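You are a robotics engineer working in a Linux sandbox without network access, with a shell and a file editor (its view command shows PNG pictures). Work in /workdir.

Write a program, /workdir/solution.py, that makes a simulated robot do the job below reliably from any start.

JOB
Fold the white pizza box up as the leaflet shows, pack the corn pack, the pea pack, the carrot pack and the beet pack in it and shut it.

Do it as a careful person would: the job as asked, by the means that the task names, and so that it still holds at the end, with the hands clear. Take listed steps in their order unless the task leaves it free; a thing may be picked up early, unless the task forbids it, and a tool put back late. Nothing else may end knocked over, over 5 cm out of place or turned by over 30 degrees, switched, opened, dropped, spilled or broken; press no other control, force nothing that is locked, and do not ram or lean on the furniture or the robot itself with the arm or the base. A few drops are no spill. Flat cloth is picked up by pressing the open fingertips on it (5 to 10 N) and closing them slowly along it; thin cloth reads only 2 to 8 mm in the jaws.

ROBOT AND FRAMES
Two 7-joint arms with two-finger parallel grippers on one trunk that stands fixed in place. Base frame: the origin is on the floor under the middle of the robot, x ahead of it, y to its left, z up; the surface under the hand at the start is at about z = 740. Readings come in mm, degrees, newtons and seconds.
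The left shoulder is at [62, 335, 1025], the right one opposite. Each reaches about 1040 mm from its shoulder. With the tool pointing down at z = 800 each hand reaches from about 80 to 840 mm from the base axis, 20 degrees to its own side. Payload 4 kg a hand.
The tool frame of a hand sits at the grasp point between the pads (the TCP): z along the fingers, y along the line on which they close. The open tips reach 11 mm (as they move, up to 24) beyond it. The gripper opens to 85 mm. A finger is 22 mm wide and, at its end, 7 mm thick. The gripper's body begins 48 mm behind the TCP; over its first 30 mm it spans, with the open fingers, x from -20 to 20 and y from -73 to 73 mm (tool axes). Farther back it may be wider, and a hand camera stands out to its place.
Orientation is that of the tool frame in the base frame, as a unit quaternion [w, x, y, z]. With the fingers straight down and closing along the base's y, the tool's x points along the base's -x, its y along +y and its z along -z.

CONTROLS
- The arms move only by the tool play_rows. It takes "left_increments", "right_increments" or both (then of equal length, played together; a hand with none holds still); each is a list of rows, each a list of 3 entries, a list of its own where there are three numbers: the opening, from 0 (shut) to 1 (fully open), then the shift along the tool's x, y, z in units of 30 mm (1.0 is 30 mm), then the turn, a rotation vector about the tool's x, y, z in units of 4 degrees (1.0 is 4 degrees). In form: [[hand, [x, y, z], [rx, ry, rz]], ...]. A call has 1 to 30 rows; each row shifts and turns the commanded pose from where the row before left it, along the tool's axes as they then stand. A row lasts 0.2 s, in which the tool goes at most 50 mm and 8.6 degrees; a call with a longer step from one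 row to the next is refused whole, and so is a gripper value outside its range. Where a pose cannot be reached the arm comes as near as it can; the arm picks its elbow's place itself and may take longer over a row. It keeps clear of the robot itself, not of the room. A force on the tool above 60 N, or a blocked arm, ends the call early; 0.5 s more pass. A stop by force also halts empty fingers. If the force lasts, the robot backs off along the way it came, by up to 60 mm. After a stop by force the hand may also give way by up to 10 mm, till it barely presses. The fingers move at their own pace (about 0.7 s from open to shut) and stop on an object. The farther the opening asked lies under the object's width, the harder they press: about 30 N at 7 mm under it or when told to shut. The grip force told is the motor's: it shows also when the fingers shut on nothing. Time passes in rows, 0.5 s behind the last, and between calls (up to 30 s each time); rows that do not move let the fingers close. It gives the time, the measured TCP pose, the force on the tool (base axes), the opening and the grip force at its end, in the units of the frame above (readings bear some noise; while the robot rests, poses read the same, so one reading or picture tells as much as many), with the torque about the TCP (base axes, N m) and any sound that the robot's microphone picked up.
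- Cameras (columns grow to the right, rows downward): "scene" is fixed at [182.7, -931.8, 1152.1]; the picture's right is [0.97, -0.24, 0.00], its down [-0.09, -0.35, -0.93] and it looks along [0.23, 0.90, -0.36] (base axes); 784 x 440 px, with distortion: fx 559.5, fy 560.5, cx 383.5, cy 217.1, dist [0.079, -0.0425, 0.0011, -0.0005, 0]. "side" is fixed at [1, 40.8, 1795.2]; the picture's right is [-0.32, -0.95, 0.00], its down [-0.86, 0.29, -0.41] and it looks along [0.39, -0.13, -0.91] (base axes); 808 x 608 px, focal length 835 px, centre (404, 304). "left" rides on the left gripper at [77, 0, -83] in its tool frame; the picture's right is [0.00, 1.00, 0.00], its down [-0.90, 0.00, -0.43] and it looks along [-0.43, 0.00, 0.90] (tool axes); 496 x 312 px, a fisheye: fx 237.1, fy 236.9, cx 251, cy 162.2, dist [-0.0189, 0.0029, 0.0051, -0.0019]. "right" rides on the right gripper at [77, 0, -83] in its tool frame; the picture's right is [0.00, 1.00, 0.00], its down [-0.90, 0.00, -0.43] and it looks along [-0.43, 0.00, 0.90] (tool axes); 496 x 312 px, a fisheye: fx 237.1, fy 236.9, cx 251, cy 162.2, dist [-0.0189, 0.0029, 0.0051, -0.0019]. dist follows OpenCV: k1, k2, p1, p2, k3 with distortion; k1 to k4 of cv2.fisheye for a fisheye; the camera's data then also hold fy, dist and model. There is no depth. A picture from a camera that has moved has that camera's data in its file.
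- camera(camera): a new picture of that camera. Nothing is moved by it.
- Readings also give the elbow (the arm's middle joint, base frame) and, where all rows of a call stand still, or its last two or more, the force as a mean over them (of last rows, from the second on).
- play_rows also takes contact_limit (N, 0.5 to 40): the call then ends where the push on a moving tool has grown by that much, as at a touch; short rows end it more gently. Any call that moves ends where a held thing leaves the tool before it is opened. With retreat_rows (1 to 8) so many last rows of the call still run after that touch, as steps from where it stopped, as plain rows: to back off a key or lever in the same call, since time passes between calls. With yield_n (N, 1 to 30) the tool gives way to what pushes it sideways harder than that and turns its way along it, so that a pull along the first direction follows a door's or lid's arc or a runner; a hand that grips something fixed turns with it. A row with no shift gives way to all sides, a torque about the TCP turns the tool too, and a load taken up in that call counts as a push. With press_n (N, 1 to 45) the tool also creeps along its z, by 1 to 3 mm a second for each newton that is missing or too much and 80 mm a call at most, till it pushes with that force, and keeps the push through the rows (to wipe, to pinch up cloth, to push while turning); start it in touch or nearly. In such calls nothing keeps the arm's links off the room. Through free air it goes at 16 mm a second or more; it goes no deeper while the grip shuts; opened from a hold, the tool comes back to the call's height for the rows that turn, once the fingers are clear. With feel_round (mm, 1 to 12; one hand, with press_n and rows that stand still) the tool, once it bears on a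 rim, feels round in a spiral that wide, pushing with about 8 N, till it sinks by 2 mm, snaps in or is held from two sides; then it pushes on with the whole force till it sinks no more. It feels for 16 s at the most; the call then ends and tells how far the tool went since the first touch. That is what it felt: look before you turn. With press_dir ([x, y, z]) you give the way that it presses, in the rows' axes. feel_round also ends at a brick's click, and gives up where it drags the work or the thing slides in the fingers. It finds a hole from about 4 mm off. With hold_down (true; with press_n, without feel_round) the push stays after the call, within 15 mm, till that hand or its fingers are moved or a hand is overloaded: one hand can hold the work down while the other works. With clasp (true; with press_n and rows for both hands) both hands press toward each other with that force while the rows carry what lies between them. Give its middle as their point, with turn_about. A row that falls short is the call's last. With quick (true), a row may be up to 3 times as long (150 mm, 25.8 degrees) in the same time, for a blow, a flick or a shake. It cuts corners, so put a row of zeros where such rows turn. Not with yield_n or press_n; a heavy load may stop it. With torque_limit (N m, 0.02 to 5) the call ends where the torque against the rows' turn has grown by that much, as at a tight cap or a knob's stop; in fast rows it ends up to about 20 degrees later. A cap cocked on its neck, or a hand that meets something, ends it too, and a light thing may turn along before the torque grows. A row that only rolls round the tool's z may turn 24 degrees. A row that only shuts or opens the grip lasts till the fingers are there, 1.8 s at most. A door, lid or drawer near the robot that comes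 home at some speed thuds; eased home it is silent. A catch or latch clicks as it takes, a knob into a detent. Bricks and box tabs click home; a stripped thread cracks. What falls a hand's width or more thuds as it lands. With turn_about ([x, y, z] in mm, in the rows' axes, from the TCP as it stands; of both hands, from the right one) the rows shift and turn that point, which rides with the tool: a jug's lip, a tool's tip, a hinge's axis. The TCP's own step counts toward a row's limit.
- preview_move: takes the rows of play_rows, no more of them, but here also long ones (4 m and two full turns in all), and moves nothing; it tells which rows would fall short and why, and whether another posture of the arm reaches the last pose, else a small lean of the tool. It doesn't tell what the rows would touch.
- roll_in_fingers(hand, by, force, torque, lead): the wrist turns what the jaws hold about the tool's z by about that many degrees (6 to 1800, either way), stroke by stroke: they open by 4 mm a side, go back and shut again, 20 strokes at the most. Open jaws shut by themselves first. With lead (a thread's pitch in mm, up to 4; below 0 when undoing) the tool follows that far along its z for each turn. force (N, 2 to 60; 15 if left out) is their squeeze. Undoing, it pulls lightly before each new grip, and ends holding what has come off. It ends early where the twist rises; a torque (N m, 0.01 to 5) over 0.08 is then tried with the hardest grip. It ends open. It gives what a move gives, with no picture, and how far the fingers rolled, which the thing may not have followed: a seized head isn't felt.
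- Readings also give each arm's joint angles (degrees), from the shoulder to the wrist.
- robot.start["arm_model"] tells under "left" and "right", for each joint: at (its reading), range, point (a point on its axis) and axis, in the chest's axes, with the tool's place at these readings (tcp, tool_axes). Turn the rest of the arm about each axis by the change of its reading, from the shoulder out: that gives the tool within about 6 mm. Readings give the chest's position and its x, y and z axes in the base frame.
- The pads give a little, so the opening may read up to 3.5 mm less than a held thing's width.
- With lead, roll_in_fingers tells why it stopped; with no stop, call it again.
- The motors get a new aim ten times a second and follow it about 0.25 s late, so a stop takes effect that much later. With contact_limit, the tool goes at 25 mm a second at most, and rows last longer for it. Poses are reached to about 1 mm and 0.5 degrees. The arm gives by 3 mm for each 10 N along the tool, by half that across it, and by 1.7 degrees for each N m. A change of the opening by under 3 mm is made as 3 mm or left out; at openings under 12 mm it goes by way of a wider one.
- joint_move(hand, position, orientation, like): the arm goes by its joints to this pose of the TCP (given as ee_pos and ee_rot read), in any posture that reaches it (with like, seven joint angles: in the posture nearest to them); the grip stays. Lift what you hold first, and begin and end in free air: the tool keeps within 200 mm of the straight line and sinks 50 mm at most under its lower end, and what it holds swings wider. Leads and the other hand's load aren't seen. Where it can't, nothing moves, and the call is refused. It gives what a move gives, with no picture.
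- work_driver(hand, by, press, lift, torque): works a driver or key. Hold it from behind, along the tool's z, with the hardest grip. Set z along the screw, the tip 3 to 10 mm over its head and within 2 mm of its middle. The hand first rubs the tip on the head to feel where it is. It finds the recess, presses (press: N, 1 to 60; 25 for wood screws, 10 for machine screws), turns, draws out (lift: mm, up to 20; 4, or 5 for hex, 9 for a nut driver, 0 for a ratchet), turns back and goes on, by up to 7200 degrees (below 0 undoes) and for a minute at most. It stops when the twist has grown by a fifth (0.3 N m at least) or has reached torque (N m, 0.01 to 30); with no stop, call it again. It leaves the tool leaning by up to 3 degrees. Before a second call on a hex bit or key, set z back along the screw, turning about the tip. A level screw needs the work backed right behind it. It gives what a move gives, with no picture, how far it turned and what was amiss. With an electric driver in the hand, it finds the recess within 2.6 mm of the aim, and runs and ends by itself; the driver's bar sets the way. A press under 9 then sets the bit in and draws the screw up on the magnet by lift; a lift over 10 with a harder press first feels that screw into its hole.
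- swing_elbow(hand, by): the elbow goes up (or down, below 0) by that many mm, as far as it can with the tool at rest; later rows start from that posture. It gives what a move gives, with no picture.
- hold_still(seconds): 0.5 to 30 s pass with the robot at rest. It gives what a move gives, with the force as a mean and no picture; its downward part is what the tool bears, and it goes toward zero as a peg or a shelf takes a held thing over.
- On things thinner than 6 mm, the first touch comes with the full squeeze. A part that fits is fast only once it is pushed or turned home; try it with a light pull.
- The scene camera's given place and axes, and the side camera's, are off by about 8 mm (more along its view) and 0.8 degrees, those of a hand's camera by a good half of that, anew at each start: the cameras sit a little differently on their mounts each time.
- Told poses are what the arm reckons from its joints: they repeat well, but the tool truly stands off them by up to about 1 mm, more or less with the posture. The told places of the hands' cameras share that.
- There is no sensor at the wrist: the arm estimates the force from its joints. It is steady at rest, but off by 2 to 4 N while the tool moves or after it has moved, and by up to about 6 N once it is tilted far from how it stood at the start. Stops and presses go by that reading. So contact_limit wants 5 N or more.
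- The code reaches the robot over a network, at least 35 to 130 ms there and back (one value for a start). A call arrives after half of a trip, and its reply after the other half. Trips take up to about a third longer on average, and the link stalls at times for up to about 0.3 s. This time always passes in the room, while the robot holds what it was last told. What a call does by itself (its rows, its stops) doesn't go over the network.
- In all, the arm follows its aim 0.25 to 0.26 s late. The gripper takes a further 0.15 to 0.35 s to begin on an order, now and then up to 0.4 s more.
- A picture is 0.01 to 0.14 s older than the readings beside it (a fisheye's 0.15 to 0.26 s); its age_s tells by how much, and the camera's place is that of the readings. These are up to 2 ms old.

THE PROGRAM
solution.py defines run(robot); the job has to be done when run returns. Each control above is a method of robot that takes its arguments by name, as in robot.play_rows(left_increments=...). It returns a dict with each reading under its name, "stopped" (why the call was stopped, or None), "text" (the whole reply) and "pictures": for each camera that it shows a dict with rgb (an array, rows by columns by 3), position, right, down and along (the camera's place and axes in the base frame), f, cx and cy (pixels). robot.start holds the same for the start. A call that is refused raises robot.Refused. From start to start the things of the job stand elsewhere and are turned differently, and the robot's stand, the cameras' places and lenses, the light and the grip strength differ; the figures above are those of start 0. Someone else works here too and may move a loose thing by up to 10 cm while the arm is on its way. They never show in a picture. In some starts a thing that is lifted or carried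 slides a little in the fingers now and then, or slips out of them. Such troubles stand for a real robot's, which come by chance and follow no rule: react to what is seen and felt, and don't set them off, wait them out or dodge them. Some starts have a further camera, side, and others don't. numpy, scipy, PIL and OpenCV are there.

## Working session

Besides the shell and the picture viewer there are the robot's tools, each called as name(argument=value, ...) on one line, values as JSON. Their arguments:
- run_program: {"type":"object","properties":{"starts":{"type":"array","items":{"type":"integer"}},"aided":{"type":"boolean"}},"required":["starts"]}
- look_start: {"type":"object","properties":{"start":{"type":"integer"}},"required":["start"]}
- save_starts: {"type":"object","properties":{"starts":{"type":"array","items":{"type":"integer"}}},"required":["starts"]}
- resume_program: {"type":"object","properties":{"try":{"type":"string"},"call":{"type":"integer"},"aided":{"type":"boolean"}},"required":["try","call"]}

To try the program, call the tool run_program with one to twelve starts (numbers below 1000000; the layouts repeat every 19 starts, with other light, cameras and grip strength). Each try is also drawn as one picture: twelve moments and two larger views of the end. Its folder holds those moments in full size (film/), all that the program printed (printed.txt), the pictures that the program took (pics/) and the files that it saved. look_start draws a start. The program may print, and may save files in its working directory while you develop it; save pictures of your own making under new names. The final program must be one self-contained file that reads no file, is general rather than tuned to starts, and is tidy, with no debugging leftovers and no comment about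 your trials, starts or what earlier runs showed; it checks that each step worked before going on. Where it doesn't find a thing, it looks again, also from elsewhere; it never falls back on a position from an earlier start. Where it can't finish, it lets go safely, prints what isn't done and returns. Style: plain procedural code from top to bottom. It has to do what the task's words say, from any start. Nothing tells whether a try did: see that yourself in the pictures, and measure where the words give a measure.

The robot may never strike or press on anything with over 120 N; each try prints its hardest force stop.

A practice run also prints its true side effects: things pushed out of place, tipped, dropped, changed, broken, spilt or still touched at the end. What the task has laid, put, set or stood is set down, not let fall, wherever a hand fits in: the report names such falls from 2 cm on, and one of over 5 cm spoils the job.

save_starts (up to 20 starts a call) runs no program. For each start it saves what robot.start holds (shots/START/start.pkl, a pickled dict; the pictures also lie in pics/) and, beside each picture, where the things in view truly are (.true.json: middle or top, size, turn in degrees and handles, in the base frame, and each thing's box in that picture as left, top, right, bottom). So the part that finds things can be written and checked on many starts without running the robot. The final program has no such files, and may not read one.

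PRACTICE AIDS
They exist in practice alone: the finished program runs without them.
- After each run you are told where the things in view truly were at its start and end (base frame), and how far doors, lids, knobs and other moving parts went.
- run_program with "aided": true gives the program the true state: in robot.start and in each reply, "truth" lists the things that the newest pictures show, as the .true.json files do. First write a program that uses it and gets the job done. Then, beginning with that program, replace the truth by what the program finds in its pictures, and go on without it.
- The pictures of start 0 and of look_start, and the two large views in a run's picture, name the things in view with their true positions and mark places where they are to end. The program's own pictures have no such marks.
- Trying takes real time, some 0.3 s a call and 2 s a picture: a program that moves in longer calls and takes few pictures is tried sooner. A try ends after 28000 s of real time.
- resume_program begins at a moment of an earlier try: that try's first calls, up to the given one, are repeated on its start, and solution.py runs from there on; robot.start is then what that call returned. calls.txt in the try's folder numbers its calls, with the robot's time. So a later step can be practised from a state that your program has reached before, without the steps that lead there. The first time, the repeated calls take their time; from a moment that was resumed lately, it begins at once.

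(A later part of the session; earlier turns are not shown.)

```bash
cd /workdir && ls && cat mk && wc -l dev/p*.py dev/dbg.py && cat dev/tv2.py && ls -d runs/* 2>/dev/null | tail -20
```

```text
a.png
b.png
dev
lg
m_scene.png
m_side.png
mk
mont.py
ortho.py
pics
rs
runs
rv
sc
shots
solution.py
start0
tr.py
#!/bin/bash
# ./mk -> dev build with logging ; ./mk final -> clean ; ./mk extra.py -> dev + extra
cd /workdir/dev; cat p0_head.py p1_motion.py p2_vision.py p2b_track.py p3_steps.py > ../solution.py
[ "$1" = final ] || cat dbg.py $1 >> ../solution.py
cd ..; python3 -c "exec(open('solution.py').read())"; wc -l solution.py
  115 dev/p0_head.py
  172 dev/p1_motion.py
  175 dev/p2_vision.py
  139 dev/p2b_track.py
  489 dev/p3_steps.py
   76 dev/dbg.py
 1166 total
exec(open('/workdir/dev/off.py').read())
_sb=search_box
def search_box(*a):
    global SR; SR=True; return _sb(*a)
for run in sys.argv[1:]:
    E=[]; N=[]; t0=time.time()
    for i,l in enumerate(looks(run)):
        if l['kind']!='box': continue
        if 'back wall' in l['names'] and run<'036': break
        t=l['truth']; state.box=l['before']
        if state.box['near side']>100 or run=='036_start9' and i>44: continue
        state.locked=l['locked']; P=pics(l); SR=False
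        try: locate(*l['names'],pictures=P)
        except Trouble: print(i,'LOST',support(P,t),[fits(p,t) for p in P]); continue
        b=state.box; e=[b[k]-t[k] for k in('x','y','yaw')]; E.append(e); N.append(support(P,b))
        bad=['%s%s %.0f/%.0f'%('*'*(n in l['names']),AB[n],b[n],t[n]) for n in PANELS if abs(b[n]-t[n])>(4 if n in l['names'] else 10) and l['age'].get(n,9)<4 and (b[n]!=l['before'][n])]
        if bad or SR or max(map(abs,e))>2: print(' ',i,'S'*SR,np.array(e),N[-1],*bad)
    print(run,'mean',np.mean(E,0),'sd',np.std(E,0),'min support',min(N),'%.1fs'%((time.time()-t0)/len(E)))
runs/038_start9
runs/039_start1
runs/039_start4
runs/039_start6
runs/039_start7
runs/040_start6
runs/041_start10
runs/041_start4
runs/041_start6
runs/041_start8
runs/042_start12
runs/042_start13
runs/042_start15
runs/042_start16
runs/043_start112
runs/043_start113
runs/043_start114
runs/043_start115
runs/043_start116
runs/043_start117
```

```bash
cd /workdir && cat dev/p0_head.py dev/p1_motion.py
```

```text
"""Folds the pizza box, packs the four vegetable packs in it and shuts it.

Lengths are in mm, angles in degrees, forces in N. Most places are given in the box frame: its
origin is on the table under the middle of the box's base, v points toward the lid, z up, and u
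across, toward the robot once the blank has been slid to its working place.
"""
import re
from collections import namedtuple
from functools import partial
from types import SimpleNamespace

import cv2
import numpy as np
from scipy.optimize import least_squares
from scipy.spatial.transform import Rotation

U, V, Z = np.eye(3)
HANDS = ('left', 'right')
TABLE = 740.0
CARD = 2.8
CAMERAS = ('left', 'right', 'scene')
PACK = (47, 61, 18)
SLOTS = {'corn pack': (34, 31), 'pea pack': (-34, 31), 'carrot pack': (34, -29), 'beet pack': (-34, -29)}

Pose = namedtuple('Pose', 'position rotation opening')
state = SimpleNamespace()


class Trouble(Exception):
    """A step did not go as it should."""


# ---------------------------------------------------------------- geometry

def unit(vector):
    return np.asarray(vector, float) / np.linalg.norm(vector)


def turn(axis, angle):
    return Rotation.from_rotvec(unit(axis) * np.radians(angle)).as_matrix()


def polar(radius, angle):
    return radius * np.array([np.cos(np.radians(angle)), np.sin(np.radians(angle))])


def wrap(angle, period=360):
    return (angle + period / 2) % period - period / 2


def panel(parent, out, hinge, corners):
    """A piece of the blank that is creased to its parent at `hinge` mm along `out`."""
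    corners = np.array(corners, float)
    if cv2.contourArea(corners.astype(np.float32), True) < 0:
        corners = corners[::-1]
    rim, tangents = [], []
    for a, b in zip(corners, np.roll(corners, -1, axis=0)):
        count = int(np.linalg.norm(b - a) // 5) + 1
        rim += [[*(a + (b - a) * (i + 0.5) / count), 0] for i in range(count)]
        tangents += [unit([*(b - a), 0])] * count
    rim, normals = np.array(rim), np.cross(tangents, Z)
    sides = np.unique(normals, axis=0)
    return SimpleNamespace(parent=parent, out=out, hinge=hinge, length=(rim @ out).max() - hinge, rim=rim,
                           tangents=np.array(tangents), normals=normals, bounds=np.c_[sides, (rim @ sides.T).max(axis=0)])


def cut_blank():
    def both_halves(*half):
        return [*half, *[(-u, v) for u, v in half[::-1]]]

    panels = {
        'base': panel(None, V, 0, both_halves((81.5, -86.7), (81.5, 86.6))),
        'front wall': panel('base', -V, 86.7, both_halves((81.5, -86.7), (81.5, -136.5))),
        'wall top': panel('front wall', -V, 136.5, both_halves((78.7, -136.5), (78.7, -143.4))),
        'inner wall': panel('wall top', -V, 143.4, both_halves(
            (78.7, -143.4), (75.8, -191.4), (61, -191.4), (61, -194.4), (28, -194.4), (28, -191.4))),
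        'back wall': panel('base', V, 86.6, both_halves((81.5, 86.6), (81.5, 137))),
        'lid': panel('back wall', V, 137, both_halves((76.7, 137), (76.7, 299.5))),
        'flap': panel('lid', V, 299.5, both_halves((72, 299.5), (60.2, 340.4)))}
    for name, s in (('near', 1), ('far', -1)):
        side = [(81.5, -83.1), (131.7, -83.1), (131.7, 83.1), (81.5, 83.1)]
        ear = [(84.5, 83.1), (129.2, 83.1), (129.2, 122.5), (119.2, 142.3), (84.5, 142.3)]
        wing = [(76.7, 143.5), (86, 146), (92.5, 150.5), (100.7, 159), (109, 172), (118.2, 189.5), (118.2, 276.3),
                (76.7, 292.6)]
        panels[name + ' side'] = panel('base', s * U, 81.5, np.multiply(side, [s, 1]))
        panels[name + ' back ear'] = panel(name + ' side', V, 83.1, np.multiply(ear, [s, 1]))
        panels[name + ' front ear'] = panel(name + ' side', -V, 83.1, np.multiply(ear, [s, -1]))
        panels[name + ' wing'] = panel('lid', s * U, 76.7, np.multiply(wing, [s, 1]))
    return panels


def cut_rims(panels):
    """For the rim points of all panels, whether they lie on a cut edge and not on a crease."""
    beyond = np.vstack([piece.rim + piece.normals for piece in panels.values()])
    return ~np.any([np.all(beyond @ piece.bounds[:, :3].T < piece.bounds[:, 3], axis=1) for piece in panels.values()], axis=0)


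PANELS = cut_blank()
CUT = cut_rims(PANELS)
TRAY = [name for name in PANELS if re.search('side|front|wall top|inner', name)]


def panel_frames(box):
    """For each panel the rotation and shift that take it from the flat blank to the base frame.

    `box` holds x, y and yaw of the box frame and, under each panel's name, the angle of its crease.
    """
    frames = {'base': (turn(Z, box['yaw']), np.array([box['x'], box['y'], TABLE + CARD / 2]))}
    for name, piece in PANELS.items():
        if piece.parent:
            rotation, shift = frames[piece.parent]
            folded = rotation @ turn([piece.out[1], -piece.out[0], 0], box[name])
            frames[name] = (folded, shift + (rotation - folded) @ piece.out * piece.hinge)
    return frames



# ---------------------------------------------------------------- poses of the hands

def tool(camera_side, lean_to=U, lean=0):
    """The tool's axes with the fingers down, the camera on one side and the wrist leaning over."""
    return turn(np.cross(Z, lean_to), lean) @ np.column_stack([camera_side, np.cross(camera_side, Z), -Z])


def tip_reach(opening):
    """How far the fingertips stand beyond the TCP."""
    return np.interp(opening, [0, 20, 30, 40, 50, 60, 70, 85], [24, 24, 23.4, 22.5, 21, 18.9, 16.2, 11])


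def from_box(point):
    return turn(Z, state.box['yaw']) @ point + [state.box['x'], state.box['y'], TABLE]


def to_box(point):
    return (point - from_box(np.zeros(3))) @ turn(Z, state.box['yaw'])


def place(point, rotation, opening, offset=(0, 0)):
    """The pose that has the fingertips, or the spot `offset` beside their middle, at a point of the box frame."""
    rotation = turn(Z, state.box['yaw']) @ rotation
    return Pose(from_box(point) - rotation @ [*offset, tip_reach(opening)], rotation, opening)


def place_finger(point, rotation, opening, side, back=False):
    """The pose that has the tip of the finger on `side` at the point, with its pad or with its back."""
    return place(point, rotation, opening, (0, np.sign(rotation[:, 1] @ side) * (opening / 2 + 7 * back)))


# ---------------------------------------------------------------- moving the arms

UPRIGHT = {'left': [35, 20, 0, 95, 0, 65, -35], 'right': [5, 15, 0, 100, 0, 65, -5]}
LEANING = [15, 30, 0, 130, -85, 40, 60]
WRIST_STOP = {'left': -245, 'right': -160}


def call(control, **arguments):
    reply = getattr(state.robot, control)(**arguments)
    if 'left_ee_pos' in reply:
        state.reading = reply
    state.clicks += ''.join(re.findall('heard:.*', reply['text'])).count('click')
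    return reply


def width(hand):
    return state.reading[hand + '_gripper_width']


def force(hand):
    """The force on the tool, in the box frame."""
    return state.reading[hand + '_ft_force'] @ turn(Z, state.box['yaw'])


def measured(hand):
    opening = state.command[hand].opening if hand in state.command else np.clip(width(hand), 0, 85)
    rotation = Rotation.from_quat(np.roll(state.reading[hand + '_ee_rot'], -1)).as_matrix()
    return Pose(np.array(state.reading[hand + '_ee_pos'], float), rotation, opening)


def shifted(hand, by):
    """The hand's commanded pose, moved along the box frame's axes."""
    pose = state.command[hand]
    return pose._replace(position=pose.position + turn(Z, state.box['yaw']) @ by)


def row_to(hand, pose):
    """The row that takes the commanded pose to `pose`, or as far toward it as one row may."""
    position, rotation, _ = state.command[hand]
    shift = (pose.position - position) @ rotation
    twist = Rotation.from_matrix(rotation.T @ pose.rotation).as_rotvec()
    share = 1 / max(1, np.linalg.norm(shift) / 49, np.degrees(np.linalg.norm(twist)) / 8.5)
    shift, twist = share * shift, share * twist
    state.command[hand] = Pose(position + rotation @ shift, rotation @ Rotation.from_rotvec(twist).as_matrix(),
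                               pose.opening)
    return [float(pose.opening / 85), (shift / 30).tolist(), (np.degrees(twist) / 4).tolist()]


def path(hand, poses, step=45, twist_step=8):
    """The poses, one for each row, that lead from the commanded pose through `poses`."""
    steps = []
    for start, end in zip([state.command[hand], *poses], poses):
        shift = end.position - start.position
        twist = Rotation.from_matrix(start.rotation.T @ end.rotation).as_rotvec()
        count = int(np.ceil(max(1, np.linalg.norm(shift) / step, np.degrees(np.linalg.norm(twist)) / twist_step)))
        steps += [Pose(start.position + share * shift, start.rotation @ Rotation.from_rotvec(share * twist).as_matrix(),
                       end.opening) for share in np.arange(1, count + 1) / count]
    return steps


def play(paths, rest=0, **limits):
    """Plays each hand's path and `rest` still rows. With a limit given, a stop is an ordinary end."""
    count = max(map(len, paths.values())) + rest
    paths = {hand: steps + steps[-1:] * (count - len(steps)) for hand, steps in paths.items()}
    while count > 0:
        rows = {hand + '_increments': [row_to(hand, pose) for pose in steps[:30]] for hand, steps in paths.items()}
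        reply, played = call('play_rows', **rows, **limits), min(30, count)
        short = dict(re.findall(r'(left|right) hand out of reach.*?row (\d+)', reply['text']))
        if reply['stopped']:
            # A stop takes the command from both hands, so a hand that was pressing has to be sent there again.
            paths = {hand: paths.get(hand, [state.command[hand]] * count) for hand in HANDS}
            state.command = {hand: measured(hand) for hand in HANDS}
            if limits:
                return
            if 'left the tool' not in reply['stopped']:
                raise Trouble('the arm was stopped: ' + reply['stopped'])
            row = re.search(r'row (\d+)', reply['stopped'])
            played = max(1, int(row.group(1)) - 1) if row else played
            paths, count = {hand: steps + steps[-1:] for hand, steps in paths.items()}, count + 1
        elif short:
            played = min(map(int, short.values()))
            for hand, steps in paths.items():
                state.command[hand] = measured(hand) if hand in short else steps[played - 1]
                if np.linalg.norm(state.command[hand].position - steps[played - 1].position) > 15:
                    raise Trouble(f'the {hand} arm is at the end of its reach')
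        paths, count = {hand: steps[played:] for hand, steps in paths.items()}, count - played


def go(hand, *poses, step=45, twist_step=8, **options):
    play({hand: path(hand, poses, step, twist_step)}, **options)


def grip(hand, opening, rest=0):
    go(hand, state.command[hand]._replace(opening=opening), rest=rest)


def wrist_angle(hand, rotation):
    """The heading of the tool's camera side, counted from where the wrist runs into its stop."""
    side = rotation[:, 0] + rotation[2, 0] * (rotation[:, 2] - Z) / (1 - rotation[2, 2])
    return (np.degrees(np.arctan2(side[1], side[0])) - WRIST_STOP[hand]) % 360


def route(hand, goal, height):
    """The path up to `height`, across and down to the goal, with the wrist turning the way that it can."""
    start = state.command[hand]
    up, over = (pose._replace(position=np.maximum(pose.position, [-np.inf, -np.inf, TABLE + height]))
                for pose in (start, goal))
    first, last = wrist_angle(hand, start.rotation), wrist_angle(hand, goal.rotation)
    between = [Pose(up.position + share * (over.position - up.position),
                    tool([*polar(1, WRIST_STOP[hand] + first + share * (last - first)), 0]), goal.opening)
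               for share in np.linspace(0, 1, int(abs(last - first) // 80) + 2)[1:-1]]
    return path(hand, [up, *between, over, goal])


def travel(goals, height=120):
    """Takes the hands through free air to their goals and lets them come to rest there."""
    play({hand: route(hand, goal, height) for hand, goal in goals.items()}, rest=2)
    for hand, goal in goals.items():
        state.command[hand] = measured(hand)
        if np.linalg.norm(state.command[hand].position - goal.position) > 5:
            raise Trouble(f'the {hand} hand does not get where it should')


def swing(hand, pose, posture):
    """Takes the hand to the pose with its arm in the given posture."""
    orientation = np.roll(Rotation.from_matrix(pose.rotation).as_quat(), 1)
    call('joint_move', hand=hand, position=pose.position.tolist(), orientation=orientation.tolist(), like=posture)
    state.command[hand] = measured(hand)


def press(hand, push):
    """Lowers the command of a hand that is in touch until it bears down with `push`."""
    for _ in range(3):
        felt = force(hand)[2]
        if abs(felt - push) < 0.1 * push:
            return
        sag = measured(hand).position[2] - state.command[hand].position[2]
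        give = np.clip(sag / felt, 0.3, 0.6) if felt > 4 else 0.3
        go(hand, shifted(hand, -Z * give * (push - felt)), step=5)
```

```bash
cd /workdir && cat dev/p2_vision.py dev/p2b_track.py
```

```text
# ---------------------------------------------------------------- pictures

GRID = 4.0
GRID_X, GRID_Y = np.meshgrid(np.arange(60, 900, GRID), np.arange(-760, 560, GRID))


def project(picture, points):
    """Pixels of base-frame points; points behind the camera land far outside the picture."""
    x, y, z = np.moveaxis((points - picture['position']) @ picture['axes'], -1, 0)
    k = picture.get('dist')
    if picture.get('model') == 'fisheye':
        radius = np.hypot(x, y) + 1e-9
        t = np.arctan2(radius, z)
        t2 = np.minimum(t, 1.3) ** 2
        scale = t * (1 + t2 * (k[0] + t2 * (k[1] + t2 * (k[2] + t2 * k[3])))) / radius
        a, b = x * scale, y * scale
    else:
        a, b = x / np.maximum(z, 1), y / np.maximum(z, 1)
        if k is not None:
            r2 = np.minimum(a * a + b * b, 1)
            scale = 1 + r2 * (k[0] + r2 * (k[1] + r2 * k[4]))
            a, b = (a * scale + 2 * k[2] * a * b + k[3] * (r2 + 2 * a * a),
                    b * scale + 2 * k[3] * a * b + k[2] * (r2 + 2 * b * b))
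    return np.stack([picture['f'] * a + picture['cx'], picture.get('fy', picture['f']) * b + picture['cy']], -1)


def sample(image, pixels):
    """The image's values at the pixels; zero outside it."""
    maps = pixels.reshape(-1, *pixels.shape[-2:]).astype(np.float32)
    values = cv2.remap(np.asarray(image, np.float32), maps[..., 0], maps[..., 1], cv2.INTER_LINEAR)
    return values.reshape(pixels.shape[:-1] + image.shape[2:])


def tint(rgb):
    """High for wood and for the card's brown cut edges, low for the card's white faces."""
    return np.log((rgb[..., 0] + 8) / (rgb[..., 2] + 8))


def prepare(raw):
    """The picture with masks of wood and card, and with a whiteness that is nil on wood in any light."""
    rgb = cv2.GaussianBlur(np.asarray(raw['rgb'], np.float32), (0, 0), 0.6)
    wood = (tint(rgb) > 0.6) & (rgb[..., 0] > 55)
    red, green, blue = np.median(rgb[wood], axis=0) if wood.any() else (150, 100, 60)
    card = (abs(tint(rgb) - 0.2) < 0.25) & (rgb[..., 0] > 0.9 * green)
    layers = np.dstack([tint(rgb), rgb[..., 2] - rgb[..., 0] * blue / red]).astype(np.float32)
    return dict(raw, rgb=rgb, wood=wood, card=card, layers=layers, wood_tint=tint(np.array([red, green, blue])),
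                position=np.array(raw['position'], float), axes=np.column_stack([raw['right'], raw['down'], raw['along']]))


def remount(picture, error):
    """The picture with its camera shifted by error[:3] and turned by error[3:], in the camera's axes."""
    return dict(picture, position=picture['position'] + picture['axes'] @ error[:3],
                axes=picture['axes'] @ Rotation.from_rotvec(np.radians(error[3:])).as_matrix())


def table_map(picture, image):
    """The image laid out on the grid that covers the table."""
    return sample(image, project(picture, np.dstack([GRID_X, GRID_Y, np.full_like(GRID_X, TABLE)])))


def fill(shape, outlines):
    mask = np.zeros(shape[:2], np.uint8)
    for outline in outlines:
        cv2.fillPoly(mask, [np.round(np.clip(outline, -2000, 2000) * 8).astype(np.int32)], 1, shift=3)
    return mask


def grow(mask, cells):
    disc = cv2.getStructuringElement(cv2.MORPH_ELLIPSE, (2 * abs(cells) + 1,) * 2)
    return (cv2.dilate if cells > 0 else cv2.erode)(mask.astype(np.uint8), disc)


# ---------------------------------------------------------------- finding the box

def outlines(box):
    return [PANELS[name].rim @ rotation.T + shift for name, (rotation, shift) in panel_frames(box).items()]


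def silhouette(picture, box):
    return fill(picture['rgb'].shape, [project(picture, outline) for outline in outlines(box)])


def search_box(pictures, box, reach, swivel):
    """The place, within `reach` and `swivel` of the box's, where its shape best covers card and is ringed by wood."""
    maps = [table_map(picture, picture['card'].astype(float) - picture['wood']) for picture in pictures]
    best = (-np.inf, box)
    for yaw in box['yaw'] + np.arange(-swivel, swivel + 1, 4):
        score = np.where(np.hypot(GRID_X - box['x'], GRID_Y - box['y']) < reach, 0, -np.inf)
        for picture, seen in zip(pictures, maps):
            eye = picture['position']
            shadows = [eye + (points - eye) * (eye[2] - TABLE) / np.maximum(eye[2] - points[:, 2:], 20)
                       for points in outlines(dict(box, yaw=yaw))]
            shape = fill((201, 201), [(points[:, :2] - [box['x'], box['y']]) / GRID + 100 for points in shadows])
            score = score + cv2.filter2D(seen, -1, 3.0 * shape - 2.0 * grow(shape, 5), borderType=cv2.BORDER_CONSTANT)
        cell = np.unravel_index(np.argmax(score), score.shape)
        if score[cell] > best[0]:
            best = (score[cell], dict(box, x=GRID_X[cell], y=GRID_Y[cell], yaw=yaw))
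    return best[1]


def rim_points(frames, eye):
    """Points round all panels, on the faces turned toward the eye."""
    return np.vstack([PANELS[name].rim @ rotation.T + shift + np.sign((eye - shift) @ rotation[:, 2]) * rotation[:, 2] * CARD / 2
                      for name, (rotation, shift) in frames.items()])


def covered(frames, eye, points, beyond):
    """Whether the line from the eye to each point, drawn on by the share `beyond`, goes through card."""
    hit = np.zeros(len(points), bool)
    for name, (rotation, shift) in frames.items():
        start, rays = (eye - shift) @ rotation, (points - eye) @ rotation
        share = (np.sign(start[2]) * CARD / 2 - start[2]) / (rays[:, 2] + 1e-9)
        spots = start + share[:, None] * rays
        piece = PANELS[name]
        inside = np.all(spots @ piece.bounds[:, :3].T <= piece.bounds[:, 3], axis=1)
        hit |= inside & (share > 0) & (share < 1 + beyond)
    return hit


def match_edges(picture, box, span):
    """Pairs rim points with steps from white card to wood or to a brown cut edge, within `span` pixels.

    Returns the points' numbers, the steps' pixels and the directions across them.
    """
    frames, eye = panel_frames(box), picture['position']
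    points = rim_points(frames, eye)
    out = np.vstack([PANELS[name].normals @ rotation.T for name, (rotation, _) in frames.items()])
    along = np.vstack([PANELS[name].tangents @ rotation.T for name, (rotation, _) in frames.items()])
    cut_shows = CUT & (np.sum(out * (eye - points), axis=1) > 0.4 * np.linalg.norm(eye - points, axis=1))
    bare_behind = ~covered(frames, eye, points + 4 * out, 9)
    chosen = np.flatnonzero((cut_shows | bare_behind) & ~covered(frames, eye, points, -0.004))
    pixels, beside, outside = (project(picture, (points + by)[chosen]) for by in (0, along, out))
    across = (beside - pixels)[:, ::-1] * [1, -1]
    across *= (np.sign(np.sum(across * (outside - pixels), axis=1)) / (np.linalg.norm(across, axis=1) + 1e-9))[:, None]

    steps = np.arange(-span - 2, span + 2.1, 0.5)
    brown, white = np.moveaxis(sample(picture['layers'], pixels[:, None] + steps[:, None] * across[:, None]), -1, 0)
    likely = ((brown[:, 8:] > np.maximum(brown[:, :-8] + 0.14, 0.4)) & (brown[:, :-8] < 0.6)
              & (white[:, :-8] > np.maximum(1.6 * white[:, 8:], 15)))
    fall = np.maximum(white[:, 3:-5] - white[:, 5:-3], 0)
    peak = np.argmax(fall * likely / (1 + (steps[4:-4] / span) ** 2), axis=1)
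    weights = fall ** 2 * (abs(np.arange(fall.shape[1]) - peak[:, None]) <= 3) + 1e-9
    offsets = weights @ steps[4:-4] / weights.sum(axis=1)
    found = (fall * likely).max(axis=1) > 4
    return chosen[found], (pixels + offsets[:, None] * across)[found], across[found]


def fit_box(pictures, box, loose=(), cameras=(), spans=(12, 5, 3)):
    """Fits the box's place, the creases named in `loose` and the mounts of `cameras` to the outline seen.

    Returns the box, the mounts' errors and how far each matched rim point lies off its edge (pixels).
    """
    names = ['x', 'y', 'yaw', *loose]
    freedom = np.array([50, 50, 20] + [10] * len(loose) + [5, 5, 5, 0.7, 0.7, 0.7] * len(cameras))

    def changed(change):
        errors = dict(zip(cameras, change[len(names):].reshape(-1, 6)))
        views = [remount(p, errors[p['camera']]) if p['camera'] in errors else p for p in pictures]
        return dict(box, **{name: box[name] + by for name, by in zip(names, change)}), errors, views

    def misses(change, matches):
        trial, _, views = changed(change)
        frames = panel_frames(trial)
        return np.concatenate([np.sum((project(view, rim_points(frames, view['position'])[chosen]) - edge) * across, axis=1)
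                               for view, (chosen, edge, across) in zip(views, matches)] + [change / freedom])

    change = np.zeros(len(freedom))
    for span in spans:
        trial, _, views = changed(change)
        matches = [match_edges(view, trial, span) for view in views]
        fit = least_squares(misses, change, args=(matches,), loss='cauchy', f_scale=span / 4, max_nfev=12)
        change = fit.x
    return *changed(change)[:2], abs(fit.fun[:-len(freedom)])


def fits(picture, box, error=np.zeros(6)):
    """Whether the picture shows hardly any wood where the box should be.

    Faces that look down are left out, as the light off the table tints them brown.
    """
    picture = remount(picture, error)
    tinted = [project(picture, outline) for outline, (rotation, shift) in zip(outlines(box), panel_frames(box).values())
              if rotation[2, 2] * np.sign((picture['position'] - shift) @ rotation[:, 2]) < -0.2]
    inside = grow(silhouette(picture, box), -3) > grow(fill(picture['rgb'].shape, tinted), 3)
    return np.sum(grow(picture['wood'], -2)[inside]) <= 0.03 * inside.sum() + 20


def distance(box, other):
    """About how far the box's parts lie from where they would at the other place."""
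    return np.hypot(box['x'] - other['x'], box['y'] - other['y']) + 2.5 * abs(wrap(box['yaw'] - other['yaw']))


def look(*cameras):
    return [dict(remount(prepare(call('camera', camera=name)['pictures'][name]), state.mounts[name]), camera=name)
            for name in cameras]


def support(pictures, box, span=3):
    """How much of the edges in the pictures lies on the box's rims."""
    return sum(len(np.unique(match_edges(picture, box, span)[1] // 6, axis=0)) for picture in pictures)


def follow_box(pictures, box, creases):
    """The box fitted to the pictures from a first guess; the named creases may stand at any angle."""
    springy = ('back wall', 'lid', 'flap') if state.locked else ('near side', 'far side')
    loose = sorted({*creases, *(name for name in springy if box[name] > 8)})
    for spans in ((16, 6), (6, 3)):
        for name in creases:
            box = max((box | {name: angle} for angle in range(-4, 112, 4)), key=partial(support, pictures, span=spans[1]))
        box = fit_box(pictures, box, loose, spans=spans)[0]
    return box


def locate(*creases, pictures=None):
    """Finds the box again and measures the named creases. Returns how far the box has moved."""
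    pictures = pictures or look(*CAMERAS)
    before = state.box
    box = follow_box(pictures, before, creases)
    if distance(box, before) > 8 or not all(fits(picture, box) for picture in pictures):
        found = search_box(pictures, before | {name: box[name] for name in creases}, 130, 40)
        guesses = [found | {'x': found['x'] + x, 'y': found['y'] + y} for x, y in ((0, 0), (15, 0), (-15, 0), (0, 25), (0, -25))]
        other = max((follow_box(pictures, guess, ()) for guess in guesses), key=partial(support, pictures))
        if support(pictures, other) > 1.05 * support(pictures, box):
            box = follow_box(pictures, other, creases)
    if support(pictures, box) < 80:
        raise Trouble('the box does not look as it should')
    state.box = box
    return distance(box, before)


def choose_spot(pictures, preferred):
    """The place near the preferred one that leaves the most bare table round the box."""
    left, right, scene = (table_map(picture, picture['wood'] | grow(silhouette(picture, state.box), 3)) > 0.5
                          for picture in pictures)
    # The scene camera also sees the table's wooden front, which must not count as part of its top.
    taken = grow(grow((left | right | grow(scene, -7)) == 0, -2), 2).astype(np.float32)
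    shape = fill((241, 241), [points[:, :2] / GRID + 120
                              for points in outlines(dict(state.box, x=0, y=0, yaw=preferred['yaw']))])
    weights = sum(weight * grow(shape, cells) for cells, weight in ((2, 3.0), (5, 3.0), (8, 0.3)))
    cost = cv2.filter2D(taken, -1, weights) + np.hypot(GRID_X - preferred['x'], GRID_Y - preferred['y'])
    cell = np.unravel_index(np.argmin(cost), cost.shape)
    return dict(preferred, x=GRID_X[cell], y=GRID_Y[cell])


# ---------------------------------------------------------------- finding the packs

# Each vegetable's red, green and blue as shares of its white label's.
COLOURS = {'corn pack': (0.84, 0.75, 0.52), 'pea pack': (0.55, 0.64, 0.50),
           'carrot pack': (0.73, 0.50, 0.42), 'beet pack': (0.48, 0.38, 0.44)}


def hue(shares):
    red, green, blue = np.moveaxis(np.log(shares), -1, 0)
    vector = np.stack([red, 2 * (green - red), blue - red], -1)
    return vector / (np.linalg.norm(vector, axis=-1, keepdims=True) + 1e-9)


def match_label(picture, name, centre, yaw, reach, cell):
    """The best place within `reach` of `centre` for a white label across the named pack, or across any."""
    def axis(half):
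        return cell * np.arange(-(half // cell), half // cell + 1)

    def mean(image, area):
        return cv2.filter2D(image, -1, area / area.sum())

    def strip(first, last):
        return mean(flat, np.outer((axis(50) - first) * (axis(50) - last) <= 0, np.ones_like(axis(19))))[likely]

    grid = axis(reach + 50)
    points = np.dstack(np.meshgrid(grid, grid, 0)) @ turn(Z, yaw).T + centre
    flat = sample(picture['rgb'], project(picture, points)) + 1
    label = np.outer(np.clip(4.5 - abs(axis(26)) / 2, 0, 1), np.clip(9.5 - abs(axis(21)) / 2, 0, 1))
    white, whole = mean(flat, label), np.ones_like(label)
    blue = cv2.morphologyEx(flat[..., 2], cv2.MORPH_CLOSE, np.ones((int(4 // cell) | 1,) * 2))
    spread = np.sqrt(abs(mean(blue ** 2, whole) - mean(blue, whole) ** 2) + 25)
    score = (mean(blue, label) - mean(blue, 1 - label)) * label.std() / spread
    score -= 4 * np.maximum(picture['wood_tint'] - 0.7 - tint(white), 0)
    score *= np.outer(abs(grid) <= reach, abs(grid) <= reach)
    likely = score > 0.4
    for end in (1, -1) if name else ():
        # Each end has this vegetable's colour rather than another's, and that colour stops with the pack.
        colour, beyond = strip(12 * end, 26 * end), strip(44 * end, 50 * end)
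        seen = hue(colour / white[likely])
        nearest = np.max(seen @ hue(list(COLOURS.values())).T, axis=1, initial=0.96)
        score[likely] -= 8 * (nearest - seen @ hue(COLOURS[name]))
        score[likely] -= 3 * np.maximum(0.08 - np.ptp(np.log(colour / beyond), axis=1), 0)
    best = np.unravel_index(np.argmax(score), score.shape)
    return SimpleNamespace(score=score[best], top=points[best], yaw=yaw)


def refine_pack(picture, pack, name=None, least=0.5):
    """The middle of the pack's top and the heading of its narrow side; None if it is not about there."""
    pack = max((match_label(picture, name, pack.top, pack.yaw + by, 10, 0.7) for by in range(-12, 13)),
               key=lambda match: match.score)
    return pack if pack.score > least else None


def find_pack(picture, name, least):
    centre = [*picture['position'][:2], TABLE + CARD + PACK[2]]
    pack = max((match_label(picture, name, centre, yaw, 270, 3) for yaw in range(0, 180, 10)),
               key=lambda match: match.score)
    return refine_pack(picture, pack, name, least)


def seek_pack(name):
    """Looks for the pack from one place after another, first on the side away from the lid."""
    for height, least in ((210, 0.7), (260, 0.6)):
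        for x, y in ((410, 200), (340, 230), (400, 50), (460, 260), (400, -80)):
            travel({'left': Pose(np.array([x, y, TABLE + height]), tool(U, -U, 5), 85)}, height=150)
            pack = find_pack(look('left')[0], name, least)
            if pack:
                return pack
    raise Trouble(f'the {name} is not to be seen')
```

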